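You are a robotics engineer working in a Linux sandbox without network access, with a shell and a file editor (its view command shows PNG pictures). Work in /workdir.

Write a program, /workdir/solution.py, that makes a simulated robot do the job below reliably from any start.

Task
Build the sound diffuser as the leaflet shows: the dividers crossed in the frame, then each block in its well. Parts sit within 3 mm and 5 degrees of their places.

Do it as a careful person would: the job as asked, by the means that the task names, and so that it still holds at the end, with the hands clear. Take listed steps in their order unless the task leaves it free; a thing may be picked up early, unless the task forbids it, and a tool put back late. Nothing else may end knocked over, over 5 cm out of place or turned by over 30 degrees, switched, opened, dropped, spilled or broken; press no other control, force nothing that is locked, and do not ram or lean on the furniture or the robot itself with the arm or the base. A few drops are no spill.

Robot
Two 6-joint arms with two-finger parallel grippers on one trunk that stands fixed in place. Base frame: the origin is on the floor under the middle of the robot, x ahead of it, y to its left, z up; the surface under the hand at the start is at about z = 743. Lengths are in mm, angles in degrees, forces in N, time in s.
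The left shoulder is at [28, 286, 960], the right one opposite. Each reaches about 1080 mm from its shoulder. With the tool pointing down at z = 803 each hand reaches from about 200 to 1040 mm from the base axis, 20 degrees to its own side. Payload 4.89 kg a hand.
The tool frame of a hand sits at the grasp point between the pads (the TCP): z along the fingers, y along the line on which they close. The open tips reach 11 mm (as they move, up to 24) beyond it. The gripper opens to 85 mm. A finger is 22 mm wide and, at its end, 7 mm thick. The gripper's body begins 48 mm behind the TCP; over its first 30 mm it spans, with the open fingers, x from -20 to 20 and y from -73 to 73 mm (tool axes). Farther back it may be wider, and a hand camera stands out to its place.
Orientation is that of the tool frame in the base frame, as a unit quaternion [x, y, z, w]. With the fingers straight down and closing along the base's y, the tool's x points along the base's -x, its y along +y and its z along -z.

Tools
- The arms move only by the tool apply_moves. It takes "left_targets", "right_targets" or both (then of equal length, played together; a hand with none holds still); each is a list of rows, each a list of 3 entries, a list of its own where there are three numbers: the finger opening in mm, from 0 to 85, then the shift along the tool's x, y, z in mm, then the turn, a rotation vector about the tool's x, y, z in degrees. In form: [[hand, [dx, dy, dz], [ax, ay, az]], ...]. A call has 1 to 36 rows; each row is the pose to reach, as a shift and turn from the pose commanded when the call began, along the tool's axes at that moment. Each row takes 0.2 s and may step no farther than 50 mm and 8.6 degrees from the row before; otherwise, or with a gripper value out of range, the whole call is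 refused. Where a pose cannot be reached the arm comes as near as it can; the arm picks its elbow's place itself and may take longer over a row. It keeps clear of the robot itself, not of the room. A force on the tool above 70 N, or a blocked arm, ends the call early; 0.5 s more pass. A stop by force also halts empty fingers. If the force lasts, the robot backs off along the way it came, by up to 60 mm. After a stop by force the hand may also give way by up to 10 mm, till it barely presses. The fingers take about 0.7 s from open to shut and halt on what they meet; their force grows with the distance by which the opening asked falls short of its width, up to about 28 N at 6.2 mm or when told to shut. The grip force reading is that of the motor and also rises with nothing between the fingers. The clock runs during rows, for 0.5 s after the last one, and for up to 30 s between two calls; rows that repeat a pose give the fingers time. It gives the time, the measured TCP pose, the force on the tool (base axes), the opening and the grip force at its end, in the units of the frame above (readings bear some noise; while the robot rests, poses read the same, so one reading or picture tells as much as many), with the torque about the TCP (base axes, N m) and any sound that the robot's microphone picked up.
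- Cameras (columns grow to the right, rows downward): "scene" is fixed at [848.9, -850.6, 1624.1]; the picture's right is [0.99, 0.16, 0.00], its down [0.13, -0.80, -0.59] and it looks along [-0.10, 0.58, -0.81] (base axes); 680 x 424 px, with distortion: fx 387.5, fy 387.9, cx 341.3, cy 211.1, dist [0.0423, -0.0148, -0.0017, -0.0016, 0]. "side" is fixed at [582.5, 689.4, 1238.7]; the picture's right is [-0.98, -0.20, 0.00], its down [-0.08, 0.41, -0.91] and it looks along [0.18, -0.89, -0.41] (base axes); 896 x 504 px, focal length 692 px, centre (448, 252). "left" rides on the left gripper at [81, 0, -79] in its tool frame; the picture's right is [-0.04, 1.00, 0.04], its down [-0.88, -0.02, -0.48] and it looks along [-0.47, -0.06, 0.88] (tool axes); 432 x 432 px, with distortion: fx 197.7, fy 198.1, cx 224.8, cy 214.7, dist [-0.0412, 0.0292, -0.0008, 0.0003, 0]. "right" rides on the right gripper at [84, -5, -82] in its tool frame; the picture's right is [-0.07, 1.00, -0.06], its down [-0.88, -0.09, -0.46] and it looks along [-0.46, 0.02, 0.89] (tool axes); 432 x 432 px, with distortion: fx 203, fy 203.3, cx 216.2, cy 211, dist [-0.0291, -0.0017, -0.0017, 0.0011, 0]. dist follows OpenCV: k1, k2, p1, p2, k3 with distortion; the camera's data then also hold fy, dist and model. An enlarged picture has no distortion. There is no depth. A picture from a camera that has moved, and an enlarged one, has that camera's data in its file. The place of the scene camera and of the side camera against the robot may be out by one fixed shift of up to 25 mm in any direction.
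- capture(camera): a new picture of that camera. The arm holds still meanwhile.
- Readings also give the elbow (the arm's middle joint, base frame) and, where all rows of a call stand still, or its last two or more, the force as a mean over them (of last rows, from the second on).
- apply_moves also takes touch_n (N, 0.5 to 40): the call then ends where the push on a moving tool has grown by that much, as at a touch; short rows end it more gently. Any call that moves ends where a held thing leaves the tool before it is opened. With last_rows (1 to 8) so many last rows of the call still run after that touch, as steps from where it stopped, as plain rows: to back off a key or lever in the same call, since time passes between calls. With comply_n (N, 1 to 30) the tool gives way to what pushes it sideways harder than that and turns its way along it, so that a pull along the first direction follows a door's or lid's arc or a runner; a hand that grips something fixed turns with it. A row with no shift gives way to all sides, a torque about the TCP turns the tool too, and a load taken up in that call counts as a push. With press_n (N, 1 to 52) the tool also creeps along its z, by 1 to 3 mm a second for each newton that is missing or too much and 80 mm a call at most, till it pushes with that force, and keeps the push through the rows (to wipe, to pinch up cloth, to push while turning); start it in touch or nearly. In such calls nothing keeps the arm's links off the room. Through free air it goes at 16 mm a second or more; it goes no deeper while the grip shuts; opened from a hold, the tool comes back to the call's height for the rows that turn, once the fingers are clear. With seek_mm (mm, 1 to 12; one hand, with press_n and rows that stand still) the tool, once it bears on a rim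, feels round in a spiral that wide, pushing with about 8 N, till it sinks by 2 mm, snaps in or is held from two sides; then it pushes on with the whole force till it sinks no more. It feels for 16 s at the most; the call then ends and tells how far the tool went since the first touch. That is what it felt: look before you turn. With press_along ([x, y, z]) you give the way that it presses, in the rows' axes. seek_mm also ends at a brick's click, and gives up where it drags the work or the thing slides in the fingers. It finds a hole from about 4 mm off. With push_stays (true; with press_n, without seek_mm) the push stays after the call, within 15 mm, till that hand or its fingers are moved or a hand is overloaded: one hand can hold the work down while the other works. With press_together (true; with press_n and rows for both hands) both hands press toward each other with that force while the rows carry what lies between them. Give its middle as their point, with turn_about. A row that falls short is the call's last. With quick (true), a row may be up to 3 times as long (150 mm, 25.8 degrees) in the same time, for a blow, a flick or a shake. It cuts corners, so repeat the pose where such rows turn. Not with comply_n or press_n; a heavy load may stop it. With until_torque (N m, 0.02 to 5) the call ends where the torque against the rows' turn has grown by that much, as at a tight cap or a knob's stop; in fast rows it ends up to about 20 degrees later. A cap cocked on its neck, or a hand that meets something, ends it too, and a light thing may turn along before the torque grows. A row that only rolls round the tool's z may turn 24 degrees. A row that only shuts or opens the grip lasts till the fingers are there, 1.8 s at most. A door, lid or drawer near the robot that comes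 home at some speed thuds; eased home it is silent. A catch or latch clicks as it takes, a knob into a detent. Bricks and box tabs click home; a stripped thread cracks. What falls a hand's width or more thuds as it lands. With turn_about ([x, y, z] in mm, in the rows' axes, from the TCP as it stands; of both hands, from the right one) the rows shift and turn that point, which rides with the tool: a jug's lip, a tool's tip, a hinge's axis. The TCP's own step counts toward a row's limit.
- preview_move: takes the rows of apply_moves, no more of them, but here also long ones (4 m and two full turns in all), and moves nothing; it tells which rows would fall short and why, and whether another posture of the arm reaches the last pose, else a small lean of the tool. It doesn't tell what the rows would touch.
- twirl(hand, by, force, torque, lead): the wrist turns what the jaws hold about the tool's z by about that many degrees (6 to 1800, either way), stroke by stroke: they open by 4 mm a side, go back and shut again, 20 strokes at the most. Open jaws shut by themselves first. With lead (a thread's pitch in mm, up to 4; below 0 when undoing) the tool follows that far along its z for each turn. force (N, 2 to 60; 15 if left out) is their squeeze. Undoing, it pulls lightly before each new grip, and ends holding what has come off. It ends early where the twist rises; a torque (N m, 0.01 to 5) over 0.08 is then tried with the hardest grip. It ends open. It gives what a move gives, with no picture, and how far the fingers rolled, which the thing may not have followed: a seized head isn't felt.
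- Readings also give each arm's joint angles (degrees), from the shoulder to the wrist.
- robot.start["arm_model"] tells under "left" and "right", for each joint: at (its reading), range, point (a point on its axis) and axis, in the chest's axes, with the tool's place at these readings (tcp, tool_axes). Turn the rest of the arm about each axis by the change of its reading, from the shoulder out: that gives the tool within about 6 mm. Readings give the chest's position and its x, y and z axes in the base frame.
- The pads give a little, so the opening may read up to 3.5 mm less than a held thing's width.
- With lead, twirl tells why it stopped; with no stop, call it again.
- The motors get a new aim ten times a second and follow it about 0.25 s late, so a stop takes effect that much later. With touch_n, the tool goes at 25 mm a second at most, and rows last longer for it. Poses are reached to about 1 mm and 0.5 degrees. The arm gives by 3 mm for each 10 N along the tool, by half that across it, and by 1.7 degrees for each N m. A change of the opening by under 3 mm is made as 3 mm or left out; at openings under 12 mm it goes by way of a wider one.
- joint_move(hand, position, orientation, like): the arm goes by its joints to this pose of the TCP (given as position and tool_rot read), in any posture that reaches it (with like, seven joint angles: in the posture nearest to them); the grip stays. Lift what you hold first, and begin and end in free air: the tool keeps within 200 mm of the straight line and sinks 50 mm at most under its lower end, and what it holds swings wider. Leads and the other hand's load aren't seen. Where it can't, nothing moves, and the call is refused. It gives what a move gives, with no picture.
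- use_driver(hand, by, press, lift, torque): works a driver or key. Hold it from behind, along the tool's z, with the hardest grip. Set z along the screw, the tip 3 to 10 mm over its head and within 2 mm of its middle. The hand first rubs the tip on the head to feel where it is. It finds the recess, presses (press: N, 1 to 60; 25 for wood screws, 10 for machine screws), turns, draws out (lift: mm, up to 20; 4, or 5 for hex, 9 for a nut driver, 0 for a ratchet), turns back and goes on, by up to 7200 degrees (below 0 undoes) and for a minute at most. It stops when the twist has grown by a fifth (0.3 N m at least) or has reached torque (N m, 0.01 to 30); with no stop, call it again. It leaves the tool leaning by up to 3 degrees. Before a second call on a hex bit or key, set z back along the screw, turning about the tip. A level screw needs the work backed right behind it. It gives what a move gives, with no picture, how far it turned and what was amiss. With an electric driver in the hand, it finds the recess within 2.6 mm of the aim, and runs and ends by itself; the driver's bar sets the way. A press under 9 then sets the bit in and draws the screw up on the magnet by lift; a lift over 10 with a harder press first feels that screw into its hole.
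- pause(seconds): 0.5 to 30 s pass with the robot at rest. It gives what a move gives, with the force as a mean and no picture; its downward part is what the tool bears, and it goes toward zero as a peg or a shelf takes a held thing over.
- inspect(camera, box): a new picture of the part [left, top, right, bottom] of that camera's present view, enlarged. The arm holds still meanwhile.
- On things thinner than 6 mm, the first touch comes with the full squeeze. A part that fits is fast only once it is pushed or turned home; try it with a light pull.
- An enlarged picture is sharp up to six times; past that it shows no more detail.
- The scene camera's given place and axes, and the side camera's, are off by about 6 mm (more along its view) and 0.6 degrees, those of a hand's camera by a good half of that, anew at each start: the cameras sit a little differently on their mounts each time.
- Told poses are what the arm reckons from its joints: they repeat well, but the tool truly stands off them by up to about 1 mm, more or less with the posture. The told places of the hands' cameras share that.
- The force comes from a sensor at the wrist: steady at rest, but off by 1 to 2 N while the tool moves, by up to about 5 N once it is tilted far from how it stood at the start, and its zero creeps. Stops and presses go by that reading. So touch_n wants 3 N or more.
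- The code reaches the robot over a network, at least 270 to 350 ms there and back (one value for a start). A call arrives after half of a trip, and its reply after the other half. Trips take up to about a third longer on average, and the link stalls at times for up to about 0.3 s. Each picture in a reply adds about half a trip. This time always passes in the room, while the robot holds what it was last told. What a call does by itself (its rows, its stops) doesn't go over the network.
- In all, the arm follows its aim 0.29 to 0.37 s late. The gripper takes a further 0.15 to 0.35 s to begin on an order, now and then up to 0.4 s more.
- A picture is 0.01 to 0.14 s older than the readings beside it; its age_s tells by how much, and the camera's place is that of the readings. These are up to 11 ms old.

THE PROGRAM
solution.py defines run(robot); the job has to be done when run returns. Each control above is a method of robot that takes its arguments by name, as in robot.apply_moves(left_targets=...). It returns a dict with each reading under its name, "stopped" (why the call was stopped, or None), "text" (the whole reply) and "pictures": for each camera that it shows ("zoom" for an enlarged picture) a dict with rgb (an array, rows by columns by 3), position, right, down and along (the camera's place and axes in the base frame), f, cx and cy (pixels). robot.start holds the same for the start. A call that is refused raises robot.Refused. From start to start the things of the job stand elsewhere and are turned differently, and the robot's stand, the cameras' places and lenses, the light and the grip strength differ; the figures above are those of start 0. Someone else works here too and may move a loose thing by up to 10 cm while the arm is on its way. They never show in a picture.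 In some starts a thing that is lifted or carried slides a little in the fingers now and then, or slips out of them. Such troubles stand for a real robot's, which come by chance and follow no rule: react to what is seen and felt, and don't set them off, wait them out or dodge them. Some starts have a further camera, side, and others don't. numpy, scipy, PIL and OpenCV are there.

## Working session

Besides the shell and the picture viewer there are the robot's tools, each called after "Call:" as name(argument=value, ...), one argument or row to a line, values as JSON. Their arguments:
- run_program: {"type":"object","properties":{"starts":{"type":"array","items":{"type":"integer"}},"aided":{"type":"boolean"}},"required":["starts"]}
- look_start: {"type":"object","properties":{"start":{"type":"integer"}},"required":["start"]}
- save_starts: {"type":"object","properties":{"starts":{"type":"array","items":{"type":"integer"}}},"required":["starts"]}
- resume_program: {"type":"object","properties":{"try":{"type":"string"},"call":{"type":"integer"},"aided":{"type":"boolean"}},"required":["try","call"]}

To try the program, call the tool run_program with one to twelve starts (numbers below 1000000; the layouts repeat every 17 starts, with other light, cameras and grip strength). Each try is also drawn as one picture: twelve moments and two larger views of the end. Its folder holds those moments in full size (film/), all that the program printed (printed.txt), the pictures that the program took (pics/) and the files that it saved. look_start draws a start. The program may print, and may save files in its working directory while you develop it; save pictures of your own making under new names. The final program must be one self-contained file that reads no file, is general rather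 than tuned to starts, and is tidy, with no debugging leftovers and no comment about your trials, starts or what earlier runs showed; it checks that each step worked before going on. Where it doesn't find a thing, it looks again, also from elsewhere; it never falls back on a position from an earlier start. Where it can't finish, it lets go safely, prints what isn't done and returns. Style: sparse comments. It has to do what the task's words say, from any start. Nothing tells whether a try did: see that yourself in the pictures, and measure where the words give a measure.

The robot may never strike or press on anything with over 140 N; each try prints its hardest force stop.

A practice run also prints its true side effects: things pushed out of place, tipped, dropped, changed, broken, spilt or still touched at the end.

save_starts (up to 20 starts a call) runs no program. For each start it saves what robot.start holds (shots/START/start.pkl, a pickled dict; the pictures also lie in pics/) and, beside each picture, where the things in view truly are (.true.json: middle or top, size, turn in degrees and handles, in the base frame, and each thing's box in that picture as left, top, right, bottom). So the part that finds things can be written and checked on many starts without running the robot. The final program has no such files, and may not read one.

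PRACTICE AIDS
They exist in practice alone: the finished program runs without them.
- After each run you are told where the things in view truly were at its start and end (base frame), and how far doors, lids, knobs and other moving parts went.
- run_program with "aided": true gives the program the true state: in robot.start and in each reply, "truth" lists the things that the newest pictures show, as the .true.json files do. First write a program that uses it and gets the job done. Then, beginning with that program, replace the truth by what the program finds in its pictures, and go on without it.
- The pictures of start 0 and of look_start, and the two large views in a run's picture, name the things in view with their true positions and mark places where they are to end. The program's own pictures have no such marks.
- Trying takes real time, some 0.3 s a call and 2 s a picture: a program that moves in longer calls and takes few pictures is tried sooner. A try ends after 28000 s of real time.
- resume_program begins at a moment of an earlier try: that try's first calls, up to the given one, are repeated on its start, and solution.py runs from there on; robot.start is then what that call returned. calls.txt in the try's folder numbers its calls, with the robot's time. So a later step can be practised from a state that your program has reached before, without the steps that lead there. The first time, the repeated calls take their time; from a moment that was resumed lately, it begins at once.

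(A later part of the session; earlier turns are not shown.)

```bash
cd /workdir && cat src/50_cell.py src/60_plan.py
```

```text
# ---------------------------------------------------------------- the work cell

class Cell:
    """Both arms, what is known of the table, and free ways through it."""

    def __init__(self, robot):
        self.robot, readings = robot, {}
        self.arms = [Arm(robot, name, readings) for name in ("left", "right")]
        self.frame, self.scale = None, 1.0
        self.leaflet, self.rack = join([]), join([])
        self.parts, self.plan, self.facing, self.surveyed = [], None, np.eye(4), False

    @property
    def table(self):
        return TABLE_GUESS if self.frame is None else self.frame[2, 3] - (WALL + FLOOR) * self.scale

    @property
    def ground(self):
        """The frame's axes, down on the table."""
        return self.frame @ pose(-Z * (WALL + FLOOR) * self.scale)

    def other(self, arm):
        return self.arms[1 - self.arms.index(arm)]

    def fixtures(self):
        boxes = [slab((250, 1500), (-1200, 1200), (self.table - 100, self.table)), self.leaflet, self.rack]
        if self.frame is not None:
            inner, outer, s = INNER * self.scale, OUTER * self.scale, self.scale
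            wall = slab((inner, outer), (-outer, outer), (-50, 0))
            boxes += [put(self.frame @ turn(Z, a), wall) for a in (0, 90, 180, 270)]
            boxes.append(put(self.frame, slab((-inner, inner), (-inner, inner), (-50, -WALL * s))))
            boxes.append(put(self.frame @ self.facing, slab((outer, outer + 16 * s), (-45 * s, 45 * s), (-50, -3))))
            boxes += [put(self.ground, slab((x, 700), (k * 720, k * 900), (0, 700))) for k, x in ((-1, -250), (1, 100))]
        return join(boxes)

    def screens(self, *skip):
        """What can hide a part from a camera."""
        boxes = [self.leaflet, put(self.frame, frame_shape(self.scale).boxes)]
        return join(boxes + [put(p.T, p.block, 0.5) for p in self.parts if p not in skip and p.T is not None])

    def obstacles(self, arm, skip=()):
        boxes = [self.fixtures()] + [p.boxes for p in self.parts if p not in skip and p.resting]
        boxes += [box((*p.last[:2, 3], self.table), (170, 170, 125)) for p in self.parts if p.T is None]
        if not self.surveyed:
            boxes.append(slab((250, 1500), (-1200, 1200), (self.table, self.table + 115)))
        other = self.other(arm)
        T = self.post(other) if other in skip else other.T
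        boxes.append(other.bulk(T))
        if other.part is not None and other not in skip:
            boxes.append(put(T @ other.hold, other.part.block))
        return join(boxes)

    def room(self, arm, T, obstacles, opening=None, spare=2.0):
        """The clearance of the arm and its load at a pose; far below zero if it is out of reach."""
        boxes = arm.boxes(T, arm.gap if opening is None else opening, spare)
        if boxes is None:
            return -999.0
        if arm.part is not None and opening is None:
            boxes = join([boxes, put(T @ arm.hold, arm.part.block)])
        return clearance(boxes, obstacles)

    def raised(self, arm, T, height):
        """The pose lifted to the height, drawn in as far as the reach needs."""
        for pull in range(0, 200, 5):
            high = pose(Z * max(height - T[2, 3], 0) - pull * arm.outward(T[:3, 3])) @ T
            if arm.joints(high, 0.3) is not None:
                return high
        return None

    def route(self, arm, goal, obstacles):
        """The lowest way to the goal that keeps well clear, also of where loose parts might have been moved to."""
        ends = [min(self.room(arm, T, obstacles, spare=0.01), 25) - 1 for T in (arm.aim, goal)]
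        far = norm((goal - arm.aim)[:2, 3]) > 60
        doubtful = join(box(p.T[:3, 3], (110, 110, p.half[2])) for p in self.parts if far and p.loose and p.kind in BLOCKS)
        bulges = [(0, 0), (10, 0), (-10, 0), (0, -10), (20, 0), (-20, 0), (20, -12), (-20, -12), (32, -5), (-32, -5), (0, -25)]
        best, best_lack = None, 8.0
        for bulge, height in product(bulges, [0] + [self.table + h for h in (130, 165, 200, 240, 290, 360)]):
            stops = [self.raised(arm, T, height) for T in (arm.aim, goal)]
            if any(T is None for T in stops) or 0 < height < min(arm.aim[2, 3], goal[2, 3]):
                continue
            a, b = (arm.joints(T, 0.3) for T in stops)
            aside = np.radians([*bulge, 0, 0, 0, 0])
            n = int(np.degrees((abs(b - a) + abs(aside)) @ (1, 0.6, 0.3, 0.3, 0.3, 0.1)) / 1.5) + 2
            cruise = [arm.chain(a + u * (b - a) + 4 * u * (1 - u) * aside)[0] for u in np.linspace(0, 1, n)]
            path = [between(arm.aim, stops[0], u) for u in np.linspace(0.2, 0.8, 4)] + cruise
            path += [between(stops[1], goal, u) for u in np.linspace(0.2, 1, 5)]
            lack = 3.0 * any(self.room(arm, T, doubtful, spare=0.001) < 8 for T in cruise[::2])
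            for T in path[::5] + path:
                if lack >= best_lack:
                    break
                moved = [norm(untwist(inv(end) @ T) * (1, 1, 1, 2, 2, 2)) for end in (arm.aim, goal)]
                wanted = min(25, *(max(e, -5) + 0.15 * max(m - 40, 0) for e, m in zip(ends, moved)))
                lack = max(lack, wanted - self.room(arm, T, obstacles, spare=0.001))
            if lack < best_lack:
                best, best_lack = path, lack
            if lack <= 0:
                break
        return best

    def travel(self, arm, goal, opening=None, alone=True):
        if alone:
            self.park(self.other(arm))
        for _ in range(2):
            path = self.route(arm, goal, self.obstacles(arm))
            if path is None:
                raise NoWay(f"the {arm.name} arm has no free way")
            stopped = arm.follow(path, opening=opening, settle=1)
            if stopped:
                raise Trouble(f"the {arm.name} arm was stopped on its way: {stopped}")
            if arm.trim():
                return

    def post(self, arm):
        """Where an idle hand waits: out of the way, with its camera on the frame."""
        for inward in range(0, 201, 40):
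            p = arm.base + (390, -arm.side * inward, 100)
            sight = X - Z if self.frame is None else self.frame[:3, 3] - p
            tilt = np.degrees(np.arctan2(norm(sight[:2]), -sight[2])) - 33
            T = pose(p) @ turn(Z, heading(sight)) @ turn(Y, -tilt) @ DOWN
            if self.room(arm, T, self.fixtures(), 85) > 35:
                break
        return T

    def park(self, arm):
        if norm(arm.aim[:3, 3] - self.post(arm)[:3, 3]) > 20:
            self.travel(arm, self.post(arm), None if arm.part else 85, False)

    def viewpoint(self, arm, target, distances, tilts, yaws, leans=(0,)):
        """The first free pose that has the target in the clear part of the hand's picture."""
        obstacles = self.obstacles(arm, [self.other(arm)])
        for distance, tilt, yaw, lean in sorted(product(distances, tilts, yaws, leans),
                                                key=lambda c: c[0] + 4 * abs(c[1] - tilts[0]) + abs(c[2] - yaws[0])):
            T = turn(Z, heading(arm.outward(target))) @ turn(Y, -tilt) @ turn(X, lean) @ turn(Z, yaw) @ DOWN
            T[:3, 3] = target - carry(T @ arm.camera, distance * unit(np.array([0, -0.2, 1])))
            if self.room(arm, T, obstacles, 85, spare=4) > 20:
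                return T
        return None

    def glance(self, arm, target, distances, tilts, yaws=(0,), points=None):
        """Takes a picture of the target from a free viewpoint; gives a list of no or one view."""
        goal = self.viewpoint(arm, target, distances, tilts, yaws)
        if goal is None:
            return []
        try:
            self.travel(arm, goal, 85)
        except NoWay:
            return []
        return [arm.look(points)]

    def nearest_arms(self, p):
        return sorted(self.arms, key=lambda arm: norm(arm.base - p[:3]))

    # ------------------------------------------------------------ survey

    def find_frame(self):
        def views():
            for arm in self.arms:
                yield arm.look()
            for tilt, y in product((20, 5), (0, -280, 280)):
                target = np.array([780, y, self.table])
                yield from self.glance(self.nearest_arms(target)[0], target, (480, 540), (tilt, tilt + 10))

        for view in views():
            rough = spot_frame(view)
            if rough is not None and fit_frame(view, rough, 1.0, 21)[1] > 0.55:
                self.frame = rough
                self.leaflet = put(self.ground @ pose((130, 0, 0)) @ turn(Y, -60), slab((0, 340), (-350, 350), (-150, 0)))
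                return
        raise Trouble("the frame was not found")

    def calibrate(self):
        """Sees the frame from many sides, which also tells how the cameras sit. Gives views of all around it."""
        sightings, taken, fronts = [], [], []
        for arm in self.nearest_arms(self.frame[:, 3]):
            shots = [(0, 270, 0, 0), (70, 520, 35, 0), (0, 260, 30, 0), (0, 250, 0, -80), (0, 250, 0, 80),
                     (0, 330, 15, 40), (0, 330, 15, -40), (0, 400, 20, 0)]
            mine, good = [], 0
            for ahead, distance, tilt, yaw in shots:
                if good >= 5:
                    break
                points = None if ahead else carry(self.frame, CORNERS * (135, 135, 0))
                for view in self.glance(arm, carry(self.frame, ahead * (X + Z / 2)), distance + np.array([0, 40, 80, 130]),
                                        tilt + np.arange(0, 41, 10), (yaw * arm.side,), points):
                    arm.rest()
                    arm.mounts.append(inv(arm.T) @ view.told)
                    mine.append(view)
                    fronts += [view] if ahead else []
                    rough = spot_frame(view) if len(sightings) < 3 else None
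                    T, share = fit_frame(view, self.frame if rough is None else rough, self.scale, 21)
                    note("cal", arm.name, round(share, 2))  #dbg
                    if share > 0.65:
                        good += 1
                        sightings.append((arm, view, T, self.scale))
                        if len(sightings) > 1:
                            self.frame, self.scale, errors = adjust(sightings, self.arms)
                            for each, error in zip(self.arms, errors):
                                each.mount_error = error
            if good < 3:
                raise Trouble(f"the {arm.name} camera does not make out the frame")
            arm.mount = arm.mount @ twist(np.mean([untwist(inv(arm.mount) @ T) for T in arm.mounts], 0))
            arm.neutral = np.median([view.neutral for view in mine], 0)
            for x, y, yaw in ((-220, 130, 0), (-150, 400, 0), (130, 400, 0), (30, 270, -60)):
                target = carry(self.ground, np.array([x, y * arm.side, 30]))
                mine += self.glance(arm, target, (360, 420), (-10, 0, 10, 20, 30), (yaw * arm.side, 0))
            taken += [(arm, view) for view in mine]
        for arm, view in taken:
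            view.T, view.neutral = view.told @ arm.mount_error, arm.neutral
        note("frame", untwist(self.frame), self.scale, self.table, *[untwist(a.mount_error) for a in self.arms])  #dbg
        return [view for _, view in taken], fronts

    def find_tab(self, views):
        """The red tab marks the side of the frame that is up on the leaflet."""
        tab = slab((OUTER * self.scale, (OUTER + 14) * self.scale), (-35, 35), (-35, -5))
        reds = [view.tints[0] - view.tints[1] > 0.4 for view in views]
        sides = [turn(Z, angle) for angle in (0, 90, 180, 270)]
        shares = [np.concatenate([red[view.cover(put(self.frame @ side, tab))] for view, red in zip(views, reds)]).mean()
                  for side in sides]
        note("tab", np.array(shares))  #dbg
        self.facing = sides[np.argmax(shares)]

    def read_leaflet(self, views, fronts):
        """Finds the leaflet and reads which block goes into which well."""
        plane = find_leaflet(self.ground, fronts if len(fronts) > 1 else views)
        self.leaflet = put(plane, slab((0, 330), (-300, 350), (-3, 0)))
        note("leaflet", untwist(inv(self.ground) @ plane @ turn(Y, 60)))  #dbg
        middle, size, reach = np.array([70.0, -130, 0]), 80, np.array([80, 170, 0])
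        for tilt, yaw in ((25, 0), (10, 0), (30, 25), (30, -25), (5, 20), (45, 0)):
            target = carry(plane, middle)
            arm = self.nearest_arms(target)[abs(yaw) == 25]
            close = self.glance(arm, target, (330, 380, 440, 520), (tilt, tilt + 10, tilt + 20), (yaw,),
                                carry(plane, middle + CORNERS * reach))
            found, size, plan = read_plan(plane, close or views, middle, reach + 30, 1.0)
            if close and found is not None:
                found, size, plan = read_plan(plane, [arm.look(carry(plane, found + CORNERS * (60, 60, 0)))], found, (65, 65), 0.5)
            note("plan", found, size, plan and "".join((plan[w] or ".")[0] for w in sorted(plan)))  #dbg
            if plan is not None:
                self.plan, width = plan, 5.5 * size
                self.leaflet = put(plane, slab((0, 0.72 * width), found[1] + width * np.array([-0.14, 0.87]), (-6, 0)))
                foot = plane @ turn(Y, 60) @ pose((0, found[1] + 0.365 * width, 0))
                self.leaflet = join([self.leaflet, put(foot, slab((0, 0.4 * width), (-width / 2, width / 2), (-5, 4)))])
                return
            middle, reach = np.array([120.0, -50, 0]), np.array([150, 300, 0])
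        raise Trouble("the leaflet's plan could not be read")

    def sight(self, part, T, views, reach=6.0):
        """Fits a resting part in the nearest of the views that have it."""
        p = T[:3, 3]
        views = sorted((view for view in views if view.within(view.project(p), 8)), key=lambda view: -view.density(p))
        return settle(part, T, views[:5], self.screens(part), reach)

    def circle(self, p, radius, turned=0.0, number=3):
        """Close views of a spot from several sides."""
        views, points = [], p + CORNERS * (radius, radius, 40)
        sides = ((0, -60), (-20, 0), (0, 60), (22, 45), (22, -45), (30, 0), (10, -100), (10, 100))
        for arm, (tilt, yaw) in product(self.nearest_arms(p), sides):
            if len(views) < number and arm.part is None:
                views += self.glance(arm, p, np.arange(4) * 50 + max(270, 2 * radius), tilt + np.arange(0, 61, 10),
                                     (yaw + turned,), points)
        return views

    def gather(self, views, area):
        """Adds the upright parts that the views show. Gives the spots where it was not sure."""
        fits, unsure = [], []
        for kinds in (DIVIDERS, *zip(BLOCKS)):
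            parts, wanted = [Part(kind, None, self.scale) for kind in kinds], sum(map(self.missing, kinds))
            rest = pose(Z * (parts[0].half[2] + (RACK_BASE * self.scale if kinds == DIVIDERS else 0)))
            for T in seek(parts[0], self.ground, rest, views, self.screens(), area, wanted + 2) if wanted else ():
< truncated lines 268-286 >
...nd(self, p, radius):
        middle = carry(inv(self.ground), p)[:2, None]
        return np.clip(middle + (-radius, radius), TABLE_TOP[:, :1], TABLE_TOP[:, 1:])

    def find_parts(self, views):
        elsewhere = [carry(self.ground, np.array([x, y, 30])) for x, y in product((230, 0, -230), (-430, -200, 0, 270))]
        for p in self.gather(views, TABLE_TOP)[:4] + elsewhere:
            if any(map(self.missing, SIZES)):
                self.gather(self.circle(p, 130), self.around(p, 190))
        if any(map(self.missing, SIZES)):
            raise Trouble("not all of the parts were found")
        self.surveyed = True
        middles = carry(inv(self.ground), np.array([p.T[:3, 3] for p in self.parts if p.kind in DIVIDERS]))
        xs, ys = (middles[:, 0].min() - 15, middles[:, 0].max() + 15), np.median(middles[:, 1]) + np.array([-75, 75])
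        self.rack = put(self.ground, slab(xs, ys, (0, RACK_BASE * self.scale)))

    def survey(self):
        self.find_frame()
        views, fronts = self.calibrate()
        self.find_tab(views)
        self.read_leaflet(views, fronts)
        self.find_parts(views)


# ---------------------------------------------------------------- grasps

class Grasp:
    """The tool's pose on a part. A divider beyond reach is taken with a lean, which tips it as the fingers shut."""

    def __init__(self, cost, on_part, width, opening, lean=0.0):
        self.cost, self.on_part, self.width, self.opening, self.lean = cost, on_part, width, opening, lean
        self.hold, self.leaning = inv(on_part), turn(X, lean) @ on_part

    def tool(self, part):
        return part.T @ self.leaning


def pinch(x, z, tilt, width):
    """A tool pose that closes along y with the middle of the finger tips at (x, 0, z); the camera is toward -x."""
    return pose((x, 0, z)) @ turn(Y, -tilt) @ DOWN @ pose(-Z * tip_reach(width))


def likes(kind):
    """The turns that leave a part looking the same."""
    if kind in DIVIDERS:
        return [np.eye(4), turn(Z, 180)]
    return [turn(X, flip) @ turn(Z, spin) for flip in (0, 180) for spin in (0, 90, 180, 270)]


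def face_grasps(part, leans=(0,), flip=0):
    """Grasps on a divider's faces."""
    scale = part.half[2] / 15
    for like, x, tilt, lean in product(likes(part.kind), (-0.5, -1.5, 0.5), range(-40, 41, 10), leans):
        sine, tipped = np.sin(np.radians(tilt)), abs(np.sin(np.radians(lean)))
        for extra, low, opening in ((0, 15 * scale, 16), (5, 15 * scale, 11), (25, 7, 11))[:1 if lean else 3]:
            depth = low - 10 * abs(sine) - 8 * tipped
            if depth > 6.5:
                cost = extra + 0.8 * abs(tilt) + 5 * abs(lean) + 20 * (lean != 0) + 15 * (x != -0.5)
                on_part = like @ turn(X, flip) @ pinch(x * PITCH * scale + 6 * sine, part.half[2] - depth, tilt, 5)
                yield Grasp(cost, on_part, 2 * part.half[1], opening + 28 * tipped, lean)


def edge_grasps(part):
    """Grasps across the width of a divider that lies."""
    width = 2 * part.half[2]
    for like, side, x, tilt, low in product(likes(part.kind), (90, -90), (-25, 25, -70, 70), span(30, 10), (10, 7, 4.7)):
        depth = low * part.half[1] / 2.5 - 11 * abs(np.sin(np.radians(tilt)))
        cost = 20 + 0.4 * abs(x) + 2 * abs(tilt) - 2 * low
        for extra, room in ((0, 14), (10, 6)):
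            yield Grasp(cost + extra, like @ turn(X, side) @ pinch(x, part.half[1] - depth, tilt, width), width, width + room)


def block_grasps(part):
    """Grasps near a block's end, on two faces or, failing that, on two edges."""
    tilts = (0, 5, 10, 15, 20, 25, 30, 37, 44, 51, 58, 65)
    for like, tilt, sign, low in product(likes(part.kind), tilts, (1, -1), (32, 23, 20, 17.5, 15.5)):
        sine = np.sin(np.radians(sign * tilt))
        depth = low - 11 * abs(sine)
        cost = tilt + 0.7 * (32 - low) + 3 * (sign < 0)
        for extra, spin, room in ((0, 0, 14), (45, 0, 7), (100, 45, 12)) if tilt or sign > 0 else ():
            width = 2 * part.half[1] / np.cos(np.radians(spin))
            for more, x in ((0, 0.6 * depth * sine), (25, 0), (50, -8))[:1 if sine < 0.4 else 2 if spin else 3]:
                on_part = like @ turn(Z, spin) @ pinch(x, part.half[2] - depth, sign * tilt, width)
                yield Grasp(cost + extra + more, on_part, width, width + room)


def side_grasps(part):
    """Grasps on the middle of a block that lies, across it or from end to end."""
    for side, (spin, half), tilt, depth in product(range(0, 360, 90), zip((0, 180, 90, 270), part.half[[1, 1, 2, 2]]),
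                                                   span(45, 15), (22, 12)):
        if half < 40:
            x = 8 * np.sin(np.radians(tilt))
            on_part = turn(Z, side) @ turn(Y, 90) @ turn(Z, spin) @ pinch(x, part.half[0] - depth, tilt, 2 * half)
            yield Grasp(170 + abs(tilt) - depth, on_part, 2 * half, min(2 * half + 10, 85))


@lru_cache(None)
def all_grasps(part):
    if part.kind in BLOCKS:
        found = [*block_grasps(part), *side_grasps(part)]
    else:
        found = [*face_grasps(part, span(36, 3)), *face_grasps(part, span(36, 12), 180), *edge_grasps(part)]
    return sorted(found, key=lambda grasp: grasp.cost)


def grasps(part):
    """The grasps that come from above, best first."""
    return (grasp for grasp in all_grasps(part) if grasp.tool(part)[2, 2] < -0.3)


class Planner(Cell):
    """Chooses arms, grasps and places."""

    def seats(self, kind):
        """The places of the parts of one kind."""
        s, frame = self.scale, self.frame @ self.facing
        z = (SIZES[kind][2] / 2 - WALL) * s
        if kind == "lower":
            return [frame @ pose((k * PITCH * s, 0, z)) @ turn(Z, 90) for k in (1, 0, -1)]
        if kind == "upper":
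            return [frame @ pose((0, k * PITCH * s, z)) for k in (0, -1, 1)]
        return [frame @ pose(((i - 1.5) * PITCH * s, (j - 1.5) * PITCH * s, z))
                for (i, j), wanted in sorted(self.plan.items(), reverse=True) if wanted == kind]

    def open_seats(self, kind):
        taken = [part.seat for part in self.parts if part.seat is not None]
        return [T for T in self.seats(kind) if not any(np.allclose(T, other) for other in taken)]

    def strain(self, arm, T):
        """A cost for postures near the arm's limits or far from the present one."""
        q, now = arm.joints(T, 0.01), arm.joints(arm.T, 0.001)
        roll = np.degrees(abs(q[5]))
        swing = 0 if now is None else np.degrees(abs(q[5] - now[5]))
        return 0.6 * max(0, 24 - np.degrees(q[2])) + 0.02 * (roll + swing) + 0.15 * max(0, roll - 130)

    def approach(self, arm, part, grasp, obstacles, margin=1.0):
        """The pose, well off the part, from which the open fingers get to the grasp; None if they cannot."""
        T = grasp.tool(part)
        if arm.joints(T, 0.3 + 0.7 * margin) is None or arm.joints(pose(20 * Z) @ T, 0.1 + 0.5 * margin) is None:
            return None
        least = 0.8 + 2.2 * margin if part.kind in BLOCKS else 0.7 * margin - 0.5 * (grasp.width > 20)
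        if self.room(arm, T, obstacles, grasp.opening, 0.1) < least:
            return None
        nearest = carry(grasp.hold, CORNERS * part.half)[:, 2].min() if part.kind in BLOCKS else 5
        distance = min(tip_reach(grasp.opening) - nearest, 45) + 22
        for way in (-T[:3, 2], unit(Z - T[2, 1] * T[:3, 1])):
            if all(self.room(arm, pose(u * distance * way) @ T, obstacles, grasp.opening, 0.35) > least + (1 + 3 * margin) * u * u
                   for u in (0.33, 0.67, 1)):
                return pose(distance * way) @ T
        return None

    def rise(self, part, place):
        """How far above a place a part is clear of all that stands in the frame."""
        tops = [p.T[2, 3] + p.half[2] for p in self.parts if p.seat is not None and norm(p.T[:2, 3] - place[:2, 3]) < 90]
        return max(tops + [self.frame[2, 3]]) - (place[2, 3] - part.half[2]) + 14

    def seating(self, arm, part, hold, seats, obstacles, margin=1.0):
        """The best way (cost, seat, pose of the part) to seat a part that is held so, or None."""
        on_part, width = inv(hold), part.width(hold)
        if abs(hold[1, :2]).max() < 0.97 or abs(hold[2, 2]) < np.cos(np.radians(40 - 8 * margin)):
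            return None
        if part.kind in DIVIDERS:
            ends = carry(hold, np.array([[1, 0, 1], [-1, 0, 1]]) * part.half)
            end = ends[ends[:, 0].argmax()]
            q = carry(inv(arm.camera), end)
            if hold[2, 2] > 0 or abs(q[1]) > (1.0 - 0.06 * margin) * q[2] or norm(end) < 55:
                return None
        options = []
        for rank, seat in enumerate(seats):
            up = pose(Z * self.rise(part, seat))
            for like in likes(part.kind):
                T = seat @ like @ on_part
                if T[2, 2] < 0 and all(arm.joints(each, 1.5 + 2 * margin) is not None for each in (T, up @ T)):
                    options.append((self.strain(arm, T) + 3 * rank, seat, seat @ like, T, up @ T))
        for cost, seat, place, T, high in sorted(options, key=lambda option: option[0]):
            if all(self.room(arm, between(T, high, u), obstacles, width + 9) > 0.5 + 1.5 * margin + 2 * u
                   for u in (0, 0.5, 1)):
                return cost, seat, place
        return None

    def meeting(self, giver, part, hold, seats):
        """Where and how (pose of the part, grasp) the other hand can take a divider over, or None."""
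        taker = self.other(giver)
        still, around = self.obstacles(taker, [giver, part]), self.obstacles(giver, [taker, part])
        opening = part.width(hold) + 20
        giving = giver.hand_boxes(inv(hold), opening)
        places = None
        for grasp in sorted(face_grasps(part), key=lambda each: each.cost):
            poses = (grasp.on_part, grasp.on_part @ pose(-45 * Z), inv(hold) @ pose(45 * Z) @ hold @ grasp.on_part)
            if grasp.opening < 16 or min(clearance(taker.hand_boxes(T, 30), giving) for T in poses) < 12:
                continue
            if seats and self.seating(taker, part, grasp.hold, seats, still, 1.3) is None:
                continue
            places = places or [pose((self.frame[0, 3] - back, 0, self.table + height)) @ turn(Z, yaw) @ turn(Y, pitch) @ turn(X, roll)
                                for back, height, yaw, roll, pitch
                                in product((210, 120), (180, 280), range(0, 360, 30), span(90, 45), (0, -20, 20))]
            options = []
            for T in places:
                a = giver.joints(T @ inv(hold), 20)
                b = None if a is None else taker.joints(T @ grasp.on_part, 20)
                if b is not None:
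                    options.append((sum(abs(q[3:]) ** 2 @ (1, 1.5, 0.15) for q in (a, b)) + T[2, 3] / 500, T))
            for _, T in sorted(options, key=lambda option: option[0])[:60]:
                first = giver.boxes(T @ inv(hold), opening)
                if clearance(join([first, put(T, part.block)]), around) > 25 and all(
                        self.room(taker, T @ each, still, 30) > 25 and self.room(taker, T @ each, first, 30) > 11
                        and clearance(taker.link_boxes(taker.joints(T @ each)), first) > 25 for each in poses):
                    return T, grasp
        awkward = abs(hold[1, 1]) < 0.7 or hold[2, 2] > 0
        return self.meeting(giver, part, hold, []) if seats and awkward else None

    def spare_place(self, arm, part, hold, avoid=join([])):
        """A free place on the table where the held part can be put for a new grip, or None."""
        builder = self.nearest_arms(self.frame[:, 3])[0]
        obstacles = self.obstacles(arm, [self.other(arm), part])
        things, on_part, spots = join([obstacles[1:], avoid]), inv(hold), []
        for x, y in product(range(-300, 200, 30), range(-540, 541, 30)):
            p = carry(self.ground, np.array([x, y, 0]))
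            free = clearance(box(p, part.half[[0, 0, 2]]), things, 70)
            if free > 25 and max(abs(x), abs(y)) > 150 and min(norm((p - a.base)[:2]) for a in self.arms) > 420:
                far = sum(max(0, norm((p - a.base)[:2]) - 850) for a in (arm, builder))
                brink = max(0, part.half[0] - x - 280) + max(0, part.half[0] + abs(y) - 520)
                spots.append((norm(p - part.T[:3, 3]) + norm(p - self.frame[:3, 3]) - 8 * free + 5 * (far + brink), p))
        faces = [turn(X, angle) for angle in (0, 180, 90, -90)] + [turn(Y, angle) for angle in (90, -90)]
        face = next(T for T in faces if (T @ on_part)[2, 2] < -0.3)
        rests = [turn(Z, yaw) @ pose(Z * (abs(face[2, :3]) @ part.half)) @ face for yaw in range(0, 360, 20)]
        for _, p in sorted(spots, key=lambda spot: spot[0])[:60]:
            places = [pose(p) @ T for T in rests if arm.joints(pose(p) @ T @ on_part, 8) is not None]
            for T in sorted(places, key=lambda T: abs(arm.joints(T @ on_part)[3:]) @ (0.3, 1, 0.15))[:6]:
                tool, opening = T @ on_part, part.width(hold) + 14
                if self.room(arm, tool, obstacles, opening) > 1 and all(
                        self.room(arm, each, obstacles, opening) > 8 for each in (pose(8 * Z) @ tool, tool @ pose(-60 * Z))):
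                    return T
        return None

    def choose(self, parts, seats, ignore=(), margin=1.0):
        """The best (part, arm, grasp) for one of the seats, directly or by way of a new grip, or None."""
        best, best_cost = None, np.inf
        for part in parts:
            for arm in self.arms:
                obstacles = self.obstacles(arm, [self.other(arm), part, *ignore])
                base = 0.01 * norm(arm.T[:3, 3] - part.T[:3, 3]) + 12 * part.failures
                detours = []
                for grasp in grasps(part):
                    if base + grasp.cost >= best_cost:
                        break
                    if self.approach(arm, part, grasp, obstacles, margin) is None:
                        continue
                    cost = base + grasp.cost + self.strain(arm, grasp.tool(part))
                    way = self.seating(arm, part, grasp.hold, seats, obstacles) if cost < best_cost else None
                    if way is not None and cost + way[0] < best_cost:
                        best, best_cost = (part, arm, grasp), cost + way[0]
                    detours.append((cost + 70, grasp))
                    if cost > detours[0][0]:
                        break
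                for cost, grasp in sorted(detours, key=lambda detour: detour[0])[:30]:
                    if cost < best_cost and self.can_regrip(arm, part, grasp, seats):
                        best, best_cost = (part, arm, grasp), cost
        return best

    def can_regrip(self, arm, part, grasp, seats):
        if part.kind in DIVIDERS and seats:
            return self.meeting(arm, part, grasp.hold, seats) is not None
        return self.spare_place(arm, part, grasp.hold) is not None
```

```bash
cd /workdir && cat src/65_watch.py src/70_job.py
```

```text
# ---------------------------------------------------------------- keeping track

class Tracker(Planner):
    """Keeps what is known of the parts true to what the cameras show."""

    def check_grip(self, arm):
        part = arm.part
        part.T = arm.T @ arm.hold
        if arm.gap < max(part.width(arm.hold) - 6, 0.8):
            part.lose()
            raise Trouble(f"a {part.kind} part slipped from the fingers")

    def see_hold(self, arm, more=()):
        """Measures how the part sits in the fingers, in this hand's picture and in any more views."""
        part = arm.part
        self.check_grip(arm)
        for margin in (20, 45, 20):
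            points = carry(arm.hold, part.shape.points)
            if part.kind in DIVIDERS and abs(arm.hold[1, 1]) > 0.7:
                points = points[points[:, 0] > -1]
            views = [arm.look(carry(arm.T, points), margin), *more]
            T, share = fit_held(part, arm.T, arm.hold, views, self.screens(part))
            note(" hold%d %.2f" % (len(views), share), untwist(inv(arm.T @ PADS) @ T @ inv(arm.hold) @ PADS), "gap", arm.gap)  #dbg
            slide = norm(corners(put(T, part.block)) - corners(put(arm.T @ arm.hold, part.block)), axis=1).max()
            if share > 0.35:
                arm.hold = inv(arm.T) @ T
            part.T = arm.T @ arm.hold
            if share > 0.75 or share > 0.5 and slide < 5:
                return

    def view_past(self, arm, points, margin):
        """A picture of the points, in which the other arm may stand."""
        view, other = arm.look(points, margin), self.other(arm)
        view.fingers = join([view.fingers, put(np.eye(4), other.bulk(other.T), 2.5)])
        return view

    def see_frame(self, arm, points=np.zeros((0, 3))):
        """A view of the frame (if it is made out), and the small shift that lays the known frame on the one shown."""
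        view = self.view_past(arm, np.vstack([carry(self.frame, CORNERS * (OUTER, OUTER, 0) * self.scale), points]), 6)
        others = join(put(p.T, p.block, 1.5) for p in self.parts if p.T is not None)
        T, share = fit_edges(frame_shape(self.scale), self.frame, [view], others, (1, 1, 0.7, 0.05, 0.05, 0.2),
                             (3, 2, 1.2, 0.7, 0.4))
        note(" frame %s %.2f" % (arm.name, share), untwist(inv(self.frame) @ T))  #dbg
        return ([view], T @ inv(self.frame)) if share > 0.5 else ([], np.eye(4))

    def watch(self, arm, points, shift):
        """What the other hand sees of points at the frame, in this arm's terms: a list of no or one view."""
        views, theirs = self.see_frame(self.other(arm), points)
        for view in views:
            view.T = shift @ inv(theirs) @ view.T
        return views

    def audit(self, views):
        """Loose parts that the views ought to show, but do not, become lost. False if there are such."""
        gone = []
        for part in self.parts:
            if part.loose:
                others = self.screens(part)
                clear = [view for view in views if view.density(part.T[:3, 3]) > 0.6
                         and len(view.visible(part.shape, part.T, others)) > 0.3 * len(part.shape.points)]
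                if clear:
                    T, share = settle(part, part.T, clear, others)
                    SC.append((part.kind, len(clear), clear[0].density(part.T[:3, 3]), share, untwist(inv(part.T) @ T)))  #dbg
                    if share < 0.43:
                        note("audit", part.kind, part.T[:3, 3], len(clear), share)  #dbg
                        gone.append(part)
                    elif len(clear) > 2 and share > 0.6:
                        part.T = T
        for part in gone:
            part.lose()
        return not gone

    def locate(self, part, views, p):
        """The pose near p at which the views show the part best, and its rating."""
        others, fits = self.screens(), [(None, 0.0)]
        resting = [each for each in self.parts if each.resting]
        known = join([self.fixtures(), *(each.boxes for each in resting)])
        solid = join([known[:1], others[len(self.leaflet):]])

        def attempts():
            yield [fit_seated(part, T, views, others) for T in self.open_seats(part.kind)]
            feet = (0, RACK_BASE * self.scale) if part.kind in DIVIDERS else (0,)
            rests = [pose(Z * (part.half[2] + foot)) for foot in feet] + [pose(Z * part.half[1]) @ turn(X, 90)]
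            poses = [T for rest in rests for T in seek(part, self.ground, rest, views, others, self.around(p, 230), 2)]
            if part.kind in DIVIDERS:
                poses += [T @ turn(X, 180) for T in poses]
            yield [self.sight(part, T, views) for T in poses]
            things = [(frame_shape(self.scale), self.frame)] + [(each.shape, each.T) for each in resting]
            masks = [unexplained(view, part.kind, things, others, self.leaflet) for view in views]
            lines = space_lines(views, masks, self.table, 2 * part.half.max() + 8, known)
            COLS[:] = lines  #dbg
            yield [fit_tumbled(part, T, views, others) for T in seek_tumbled(part, lines, solid, 8)] if lines else []

        for found in attempts():
            note(" locate", *["%.2f%s%s" % (s, "" if has_colour(part, T, views, others) else "c", "" if clearance(put(T, part.block), solid) > -3 else "x") for T, s in found])  #dbg
            for T, rating in found:
                boxes = put(T, part.block)
                rests = clearance(boxes, solid) > -3 and clearance(boxes, known) < 15 or self.seat_under(part, T)
                if rests and has_colour(part, T, views, others):
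                    fits.append((T, rating))
            if max(rating for _, rating in fits) > 0.8:
                break
        return max(fits, key=lambda fit: fit[1])

    def seat_under(self, part, T):
        """The open seat (with the part's pose in it) that a part at T is in or partly in, or None."""
        for seat, like in product(self.open_seats(part.kind), likes(part.kind)):
            if (abs(corners(put(T, part.block)) - corners(put(seat @ like, part.block))) < (3.5, 3.5, 12)).all():
                return seat, seat @ like
        return None

    def search(self, part):
        """Looks for a lost part, first where it last was and then farther off. Gives it up if it is nowhere."""
        middle = carry(inv(self.ground), part.last[:3, 3]) * (1, 1, 0)
        grid = sorted(product((-240, 0, 240), range(-480, 481, 240), (0,)), key=lambda spot: norm(spot - middle))
        spots = [middle, middle, *(middle + 150 * turn(Z, angle)[:3, 0] for angle in range(0, 360, 72)), *grid]
        best, best_share = None, 0.0
        for k, spot in enumerate(spots):
            p = carry(self.ground, spot + 25 * Z)
            for radius in (170, 40 + part.half.max()):
                views = self.circle(p, radius, 25.0 * (k == 1), 5)
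                if len(views) < 2:
                    break
                self.audit(views)
                T, share = self.locate(part, views, p)
                note("search", part.kind, k, radius, len(views), share, None if T is None else untwist(T))  #dbg
                if share > best_share:
                    best, best_share = T, share
                if not 0.4 < share < 0.75:
                    break
                p = T[:3, 3]
            if best_share > (0.68 if k == 0 else 0.62 if k < len(spots) - 1 else 0.5):
                part.seat, part.T = self.seat_under(part, best) or (None, best)
                return
        self.parts.remove(part)


# ---------------------------------------------------------------- the job

MOST_STEPS, MOST_FAILURES = 150, 8


class Job(Tracker):
    def __init__(self, robot):
        super().__init__(robot)
        self.current, self.reviewed = None, set()

    def pick(self, part, arm, grasp):
        """Takes the part up. False if it, or something near it, turned out to stand elsewhere."""
        self.current = part
        before = self.approach(arm, part, grasp, self.obstacles(arm, [self.other(arm), part]), 0.2)
        high = self.raised(arm, before, self.table + 150)
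        self.travel(arm, before if high is None else high, max(grasp.opening, 40))
        near = part.T[:3, 3] + CORNERS * (200, 200, 0)
        if not self.audit([self.view_past(each, near, 0) for each in self.arms]):
            return False
        self.travel(arm, before)
        T, share = settle(part, part.T, [arm.look(corners(part.boxes), 25)], self.screens(part), 4.5)
        note("pick", part.kind, arm.name, part.T[:3, 3], "share %.2f" % share, "moved", untwist(inv(part.T) @ T), "lean", grasp.lean, "cost", grasp.cost)  #dbg
        if share < 0.5 - 0.1 * part.failures:
            part.lose()
            raise Trouble(f"a {part.kind} part is not where it was")
        if share > 0.5:
            part.T = T
        goal, before = grasp.tool(part), self.approach(arm, part, grasp, self.obstacles(arm, [part]), 0.0)
        if before is None:
            raise Trouble(f"there is no room to grasp a {part.kind} part")
        arm.play([between(arm.aim, before, u) for u in (0.3, 0.7, 1)] + [between(before, goal, 0.2)], grasp.opening)
        stopped = arm.follow([goal], 8, settle=1, touch_n=8)
        note(" down", stopped, untwist(inv(goal) @ arm.T), arm.reading("wrist_force"), arm.reading("joint angles"))  #dbg
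        if not stopped or norm(arm.T[:3, 3] - goal[:3, 3]) < 3:
            arm.grip(0)
            arm.rest()
        note(" shut", arm.gap, arm.reading("gripper_force"), arm.reading("wrist_force"), arm.reading("moment"), untwist(inv(goal) @ arm.T))  #dbg
        if arm.opening or not max(grasp.width - 4.5, 0.8) < arm.gap < grasp.width + 3 + 0.3 * abs(grasp.lean):
            arm.grip(grasp.opening)
            arm.follow([before], 10)
            part.lose()
            raise Trouble(f"the fingers did not close on a {part.kind} part")
        arm.part, arm.hold, part.holder = part, grasp.hold, arm
        high = self.raised(arm, goal, goal[2, 3] + 42)
        stopped = arm.follow([pose(20 * Z) @ goal] + ([] if high is None else [high]), 5 if grasp.lean else 14)
        note(" lifted", stopped, arm.gap, arm.reading("wrist_force"), arm.reading("moment"))  #dbg
        self.check_grip(arm)
        return True

    def height_left(self, arm, place, shift):
        """How far the held part's highest corner is still above its place."""
        self.check_grip(arm)
        self.see_hold(arm, self.watch(arm, corners(arm.part.boxes), shift))
        note("  off", untwist(inv(shift @ place) @ arm.part.T), arm.reading("wrist_force"))  #dbg
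        return (corners(arm.part.boxes) - corners(put(shift @ place, arm.part.block)))[:, 2].max()

    def wiggle(self, arm, radius):
        """Circles under a light push so that a part which stands on an edge drops in."""
        middle, a = pose(-1.0 * Z) @ arm.aim, np.radians(np.arange(0, 720, 45))
        sizes = radius * np.linspace(0.5, 1, len(a))
        arm.play([pose(r * np.array([np.cos(b), np.sin(b), 0])) @ middle for b, r in zip(a, sizes)] + [middle] * 2)

    def insert(self, arm, seat, place):
        """Lines the held part up by sight, then lowers it by feel, trying anew a little aside where it is held up."""
        part, depth = arm.part, WALL * self.scale
        clear = self.rise(part, seat)
        self.travel(arm, pose(Z * clear) @ place @ inv(arm.hold))

        def tool(height, aside=np.zeros(3)):
            return shift @ pose(Z * height) @ place @ pose(aside) @ inv(arm.hold)

        def fits():
            return self.room(arm, tool(0), self.obstacles(arm), part.width(arm.hold) + 6, 0.1) > -1.5

        for heights in ((clear, depth + 7), (depth + 3.5,)):
            self.check_grip(arm)
            shift = self.see_frame(arm)[1]
            self.height_left(arm, place, shift)
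            if fits():
                arm.follow([tool(h) for h in heights], 14, settle=2)
                arm.trim()
        aside, nudges = np.zeros(3), 0
        for peck in range(1, 17):
            self.check_grip(arm)
            if peck > 15 or not fits():
                arm.shift(Z * (clear - (part.T - place)[2, 3]), 6)
                raise Trouble(f"a {part.kind} part does not go into its place")
            arm.follow([pose(Z * (arm.aim - tool(0))[2, 3]) @ tool(0, aside), tool(-1, aside)], 2.5, settle=2, touch_n=5)
            left = self.height_left(arm, place, shift)
            if left > 9 and peck % 3 == 0:
                self.wiggle(arm, 2.0)
                arm.follow([tool(-1, aside)], 2.5, settle=2, touch_n=8)
                left = self.height_left(arm, place, shift)
            if left > (1.8 if peck == 1 else 9):
                note(" BLOCKED", peck, left)  #dbg
                aside = min(0.4 + 0.08 * peck, 1.3) * turn(Z, 90 + 137.5 * peck)[:3, 0] * (left > 9)
            else:
                along = (inv(shift @ place) @ part.T)[0, 3]
                if part.kind != "lower" or abs(along) < 0.22 + 0.04 * nudges or peck > 12:
                    break
                aside, nudges = aside - X * along / (1.5 + 0.5 * nudges), nudges + 1
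            arm.follow([pose(3 * Z) @ arm.aim, tool(left + 3, aside)], 10, settle=1)
        self.release(arm, 9)
        part.T, part.seat = place, seat
        arm.shift(Z * 40)
        self.review(arm, [part])

    def release(self, arm, extra):
        part = arm.part
        arm.grip(part.width(arm.hold) + extra)
        part.T, part.holder, arm.part = arm.T @ arm.hold, None, None

    def press(self, arm, spot):
        """Pushes down on a spot with the shut fingers."""
        obstacles, out = self.obstacles(arm, [self.other(arm)]), heading(arm.outward(spot))
        for tilt, yaw in product((0, 10, 20, 30), (45, -45, 135, -135, 0, 90, -90)):
            T = pose(spot) @ turn(Z, out) @ turn(Y, -tilt) @ turn(Z, heading(self.frame[:, 0]) - out + yaw) @ pinch(0, 0, 0, 0)
            if all(self.room(arm, pose(height * Z) @ T, obstacles, 0) > height / 4 for height in (8, 30)):
                self.travel(arm, pose(30 * Z) @ T, 0)
                arm.follow([pose(15 * Z) @ T], 10, settle=3)
                stopped = arm.follow([pose(-6 * Z) @ T], 2, settle=2, touch_n=18)
                note(" pressed", bool(stopped), arm.reading("wrist_force"), (arm.T - T)[2, 3])  #dbg
                arm.follow([pose(30 * Z) @ T], 20)
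                arm.grip(30)
                return

    def review(self, arm, parts):
        """Sees that the parts sit in their places, and presses home what stands proud. Any others become lost."""
        for attempt in range(4):
            points = corners(join(part.boxes for part in parts))
            views, shift = self.see_frame(arm, points)
            views += self.watch(arm, points, shift)
            proud = []
            for part in parts:
                place, others = shift @ part.T, self.screens(part)
                if sum(len(view.visible(part.shape, place, others)) for view in views) > 30:
                    T, share = fit_seated(part, place, views, others)
                    note(" placed %s %.2f" % (part.kind, share), untwist(inv(place) @ T))  #dbg
                    rises = (corners(put(T, part.block)) - corners(put(place, part.block)))[:, 2]
                    if share < 0.35 or attempt == 3 and rises.mean() > 2.8:
                        part.lose()
                        raise Trouble(f"a {part.kind} part does not sit in its place")
                    if rises.max() > 1.8 and attempt < 3:
                        end = 0.74 * part.half[0] * CORNERS[rises.argmax(), 0] * (part.kind in DIVIDERS)
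                        proud.append((part, [carry(place, x * X) + part.half[2] * Z for x in dict.fromkeys((end, -end))]))
            for _, spots in proud:
                for spot in spots:
                    self.press(arm, spot)
            parts = [part for part, _ in proud]
            if not parts:
                return

    def hand_over(self, giver, place, grasp):
        taker, part = self.other(giver), giver.part
        self.travel(giver, place @ inv(giver.hold))
        self.see_hold(giver)
        self.travel(taker, part.T @ grasp.on_part @ pose(-45 * Z), 30, alone=False)
        self.check_grip(giver)
        views = [self.view_past(taker, corners(part.boxes), 20)]
        T, share = fit_edges(part.shape, part.T, views, join([]), (2, 2, 0.5, 0.2, 0.5, 0.5), (3, 2, 1, 0.5))
        note(" taker sees %.2f" % share, untwist(inv(part.T) @ T))  #dbg
        before = taker.aim
        stopped = taker.follow([(T if share > 0.4 else part.T) @ grasp.on_part], 8, settle=1, touch_n=8)
        if not stopped:
            taker.grip(0)
            taker.rest()
        note(" taken", stopped, taker.gap, taker.reading("wrist_force"), untwist(inv(T @ grasp.on_part) @ taker.T))  #dbg
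        if not 0.8 < taker.gap < grasp.width + 4:
            taker.grip(30)
            taker.follow([before], 15)
            raise Trouble("the other hand did not get hold of the divider")
        self.release(giver, 20)
        taker.part, taker.hold, part.holder = part, grasp.hold, taker
        giver.shift(-45 * giver.T[:3, 2])
        self.park(giver)

    def put_aside(self, arm, avoid=join([])):
        """Puts the held part on a free spot of the table or, if there is none, straight down."""
        part = arm.part
        place = self.spare_place(arm, part, arm.hold, avoid)
        if place is not None:
            self.travel(arm, pose(25 * Z) @ place @ inv(arm.hold))
            self.see_hold(arm)
            arm.follow([pose(height * Z) @ place @ inv(arm.hold) for height in (20, 6)], 14)
        self.set_down(arm)
        if place is None:
            part.lose()
        else:
            part.T = place

    def set_down(self, arm):
        """Lowers the held part till it bears, and lets go."""
        self.check_grip(arm)
        height = corners(arm.part.boxes)[:, 2].min() - self.table
        stopped = arm.shift(-Z * (height + 1.5), 2, settle=1, touch_n=4)
        note(" set down", bool(stopped), arm.reading("wrist_force"), height)  #dbg
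        self.check_grip(arm)
        self.release(arm, 14)
        arm.shift(-60 * arm.T[:3, 2])

    def deliver(self, arm):
        """Seats the held part, or passes it on for a better grip."""
        part = arm.part
        self.see_hold(arm)
        seats = self.open_seats(part.kind) if part in self.waiting() else []
        way = self.seating(arm, part, arm.hold, seats, self.obstacles(arm, [self.other(arm)]), 0.0)
        if way is not None:
            return self.insert(arm, *way[1:])
        part.failures += 0.5
        meeting = self.meeting(arm, part, arm.hold, seats) if seats and part.kind in DIVIDERS else None
        return self.put_aside(arm) if meeting is None else self.hand_over(arm, *meeting)

    def waiting(self):
        """The parts that could go in now, in the leaflet's order."""
        kinds = [kind for kind in DIVIDERS if self.open_seats(kind)][:1] or BLOCKS
        return [p for kind in kinds for p in self.parts if p.kind == kind and p.seat is None and p.failures < MOST_FAILURES]

    def fetch(self, parts):
        """Takes one of the parts up, a fallen one first, or clears a neighbour out of the way. False if nothing helps."""
        seats = self.open_seats(parts[0].kind)
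        fallen = [p for p in parts if abs(p.T[2, 2]) < 0.97 or abs(inv(self.frame) @ p.T)[:2, 3].max() < OUTER + 20]
        choice = (self.choose(fallen, seats) or self.choose([p for p in parts if p not in fallen], seats)
                  or self.choose(parts, seats, margin=0.25))
        if choice is not None:
            self.pick(*choice)
            return True
        pairs = [(clearance(p.boxes, other.boxes, 130), p, other) for p in parts for other in self.parts
                 if other.loose and other is not p]
        for distance, part, other in sorted(pairs, key=lambda pair: pair[0]):
            choice = distance < 130 and (distance < 25 or self.choose([part], seats, [other])) and self.choose([other], [])
            if choice:
                note("clearing", other.kind, distance)  #dbg
                if self.pick(*choice):
                    self.see_hold(choice[1])
                    self.put_aside(choice[1], put(part.T, part.block, 110))
                return True
        return False

    def withdraw(self, arm):
        """Lifts an empty hand straight out from among the things."""
        high = self.raised(arm, arm.aim, self.table + 175)
        if arm.part is None and high is not None and high[2, 3] > arm.aim[2, 3] + 1:
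            arm.follow([high], 20, settle=1)
            arm.trim()

    def step(self):
        """Does the next thing. False once nothing more can be done."""
        for arm in self.arms:
            if arm.part is not None:
                self.deliver(arm)
                return True
        for part in self.parts:
            if part.T is None:
                for arm in self.arms:
                    self.withdraw(arm)
                self.search(part)
                return True
        unseen = [p for p in self.parts if p.seat is not None and p not in self.reviewed]
        if unseen and not self.open_seats(unseen[0].kind):
            self.reviewed.update(unseen)
            arm = self.nearest_arms(self.frame[:, 3])[0]
            goal = self.viewpoint(arm, self.frame[:3, 3], (280, 320, 360), (0, 10, 20, 30), (0,))
            if goal is not None:
                self.travel(arm, goal, 85)
                group = DIVIDERS if unseen[0].kind in DIVIDERS else BLOCKS
                self.review(arm, [p for p in self.parts if p.seat is not None and p.kind in group])
            return True
        return any(self.fetch(list(parts)) for _, parts in groupby(self.waiting(), lambda part: part.kind))

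    def build(self):
        self.survey()
        for _ in range(MOST_STEPS):
            try:
                if not self.step():
                    return
            except Trouble as trouble:
                note("TROUBLE", trouble)  #dbg
                print(f"{trouble}; trying again")
                if self.current is not None:
                    self.current.failures += 1
                for arm in self.arms:
                    arm.rest()

    def finish(self):
        """Lets go of anything still held and takes both hands clear."""
        for action in (self.put_aside, self.set_down):
            for arm in self.arms:
                with suppress(Trouble):
                    if arm.part is not None:
                        action(arm)
        for action, arm in product((self.withdraw, self.park), self.arms):
            with suppress(Trouble):
                action(arm)

    def report(self):
        for kind in SIZES:
            left = NUMBERS[kind] - sum(part.kind == kind and part.seat is not None for part in self.parts)
            if left:
                print(f"Not done: {left} {kind} {'divider' if kind in DIVIDERS else 'block'}(s) not in place.")


def run(robot):
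    job = Job(robot)
    JOB.append(job)  #dbg
    try:
        job.build()
    except Trouble as trouble:
        note("TROUBLE", trouble)  #dbg
        print(f"Stopped: {trouble}.")
    finally:
        job.finish()
        job.report()
```

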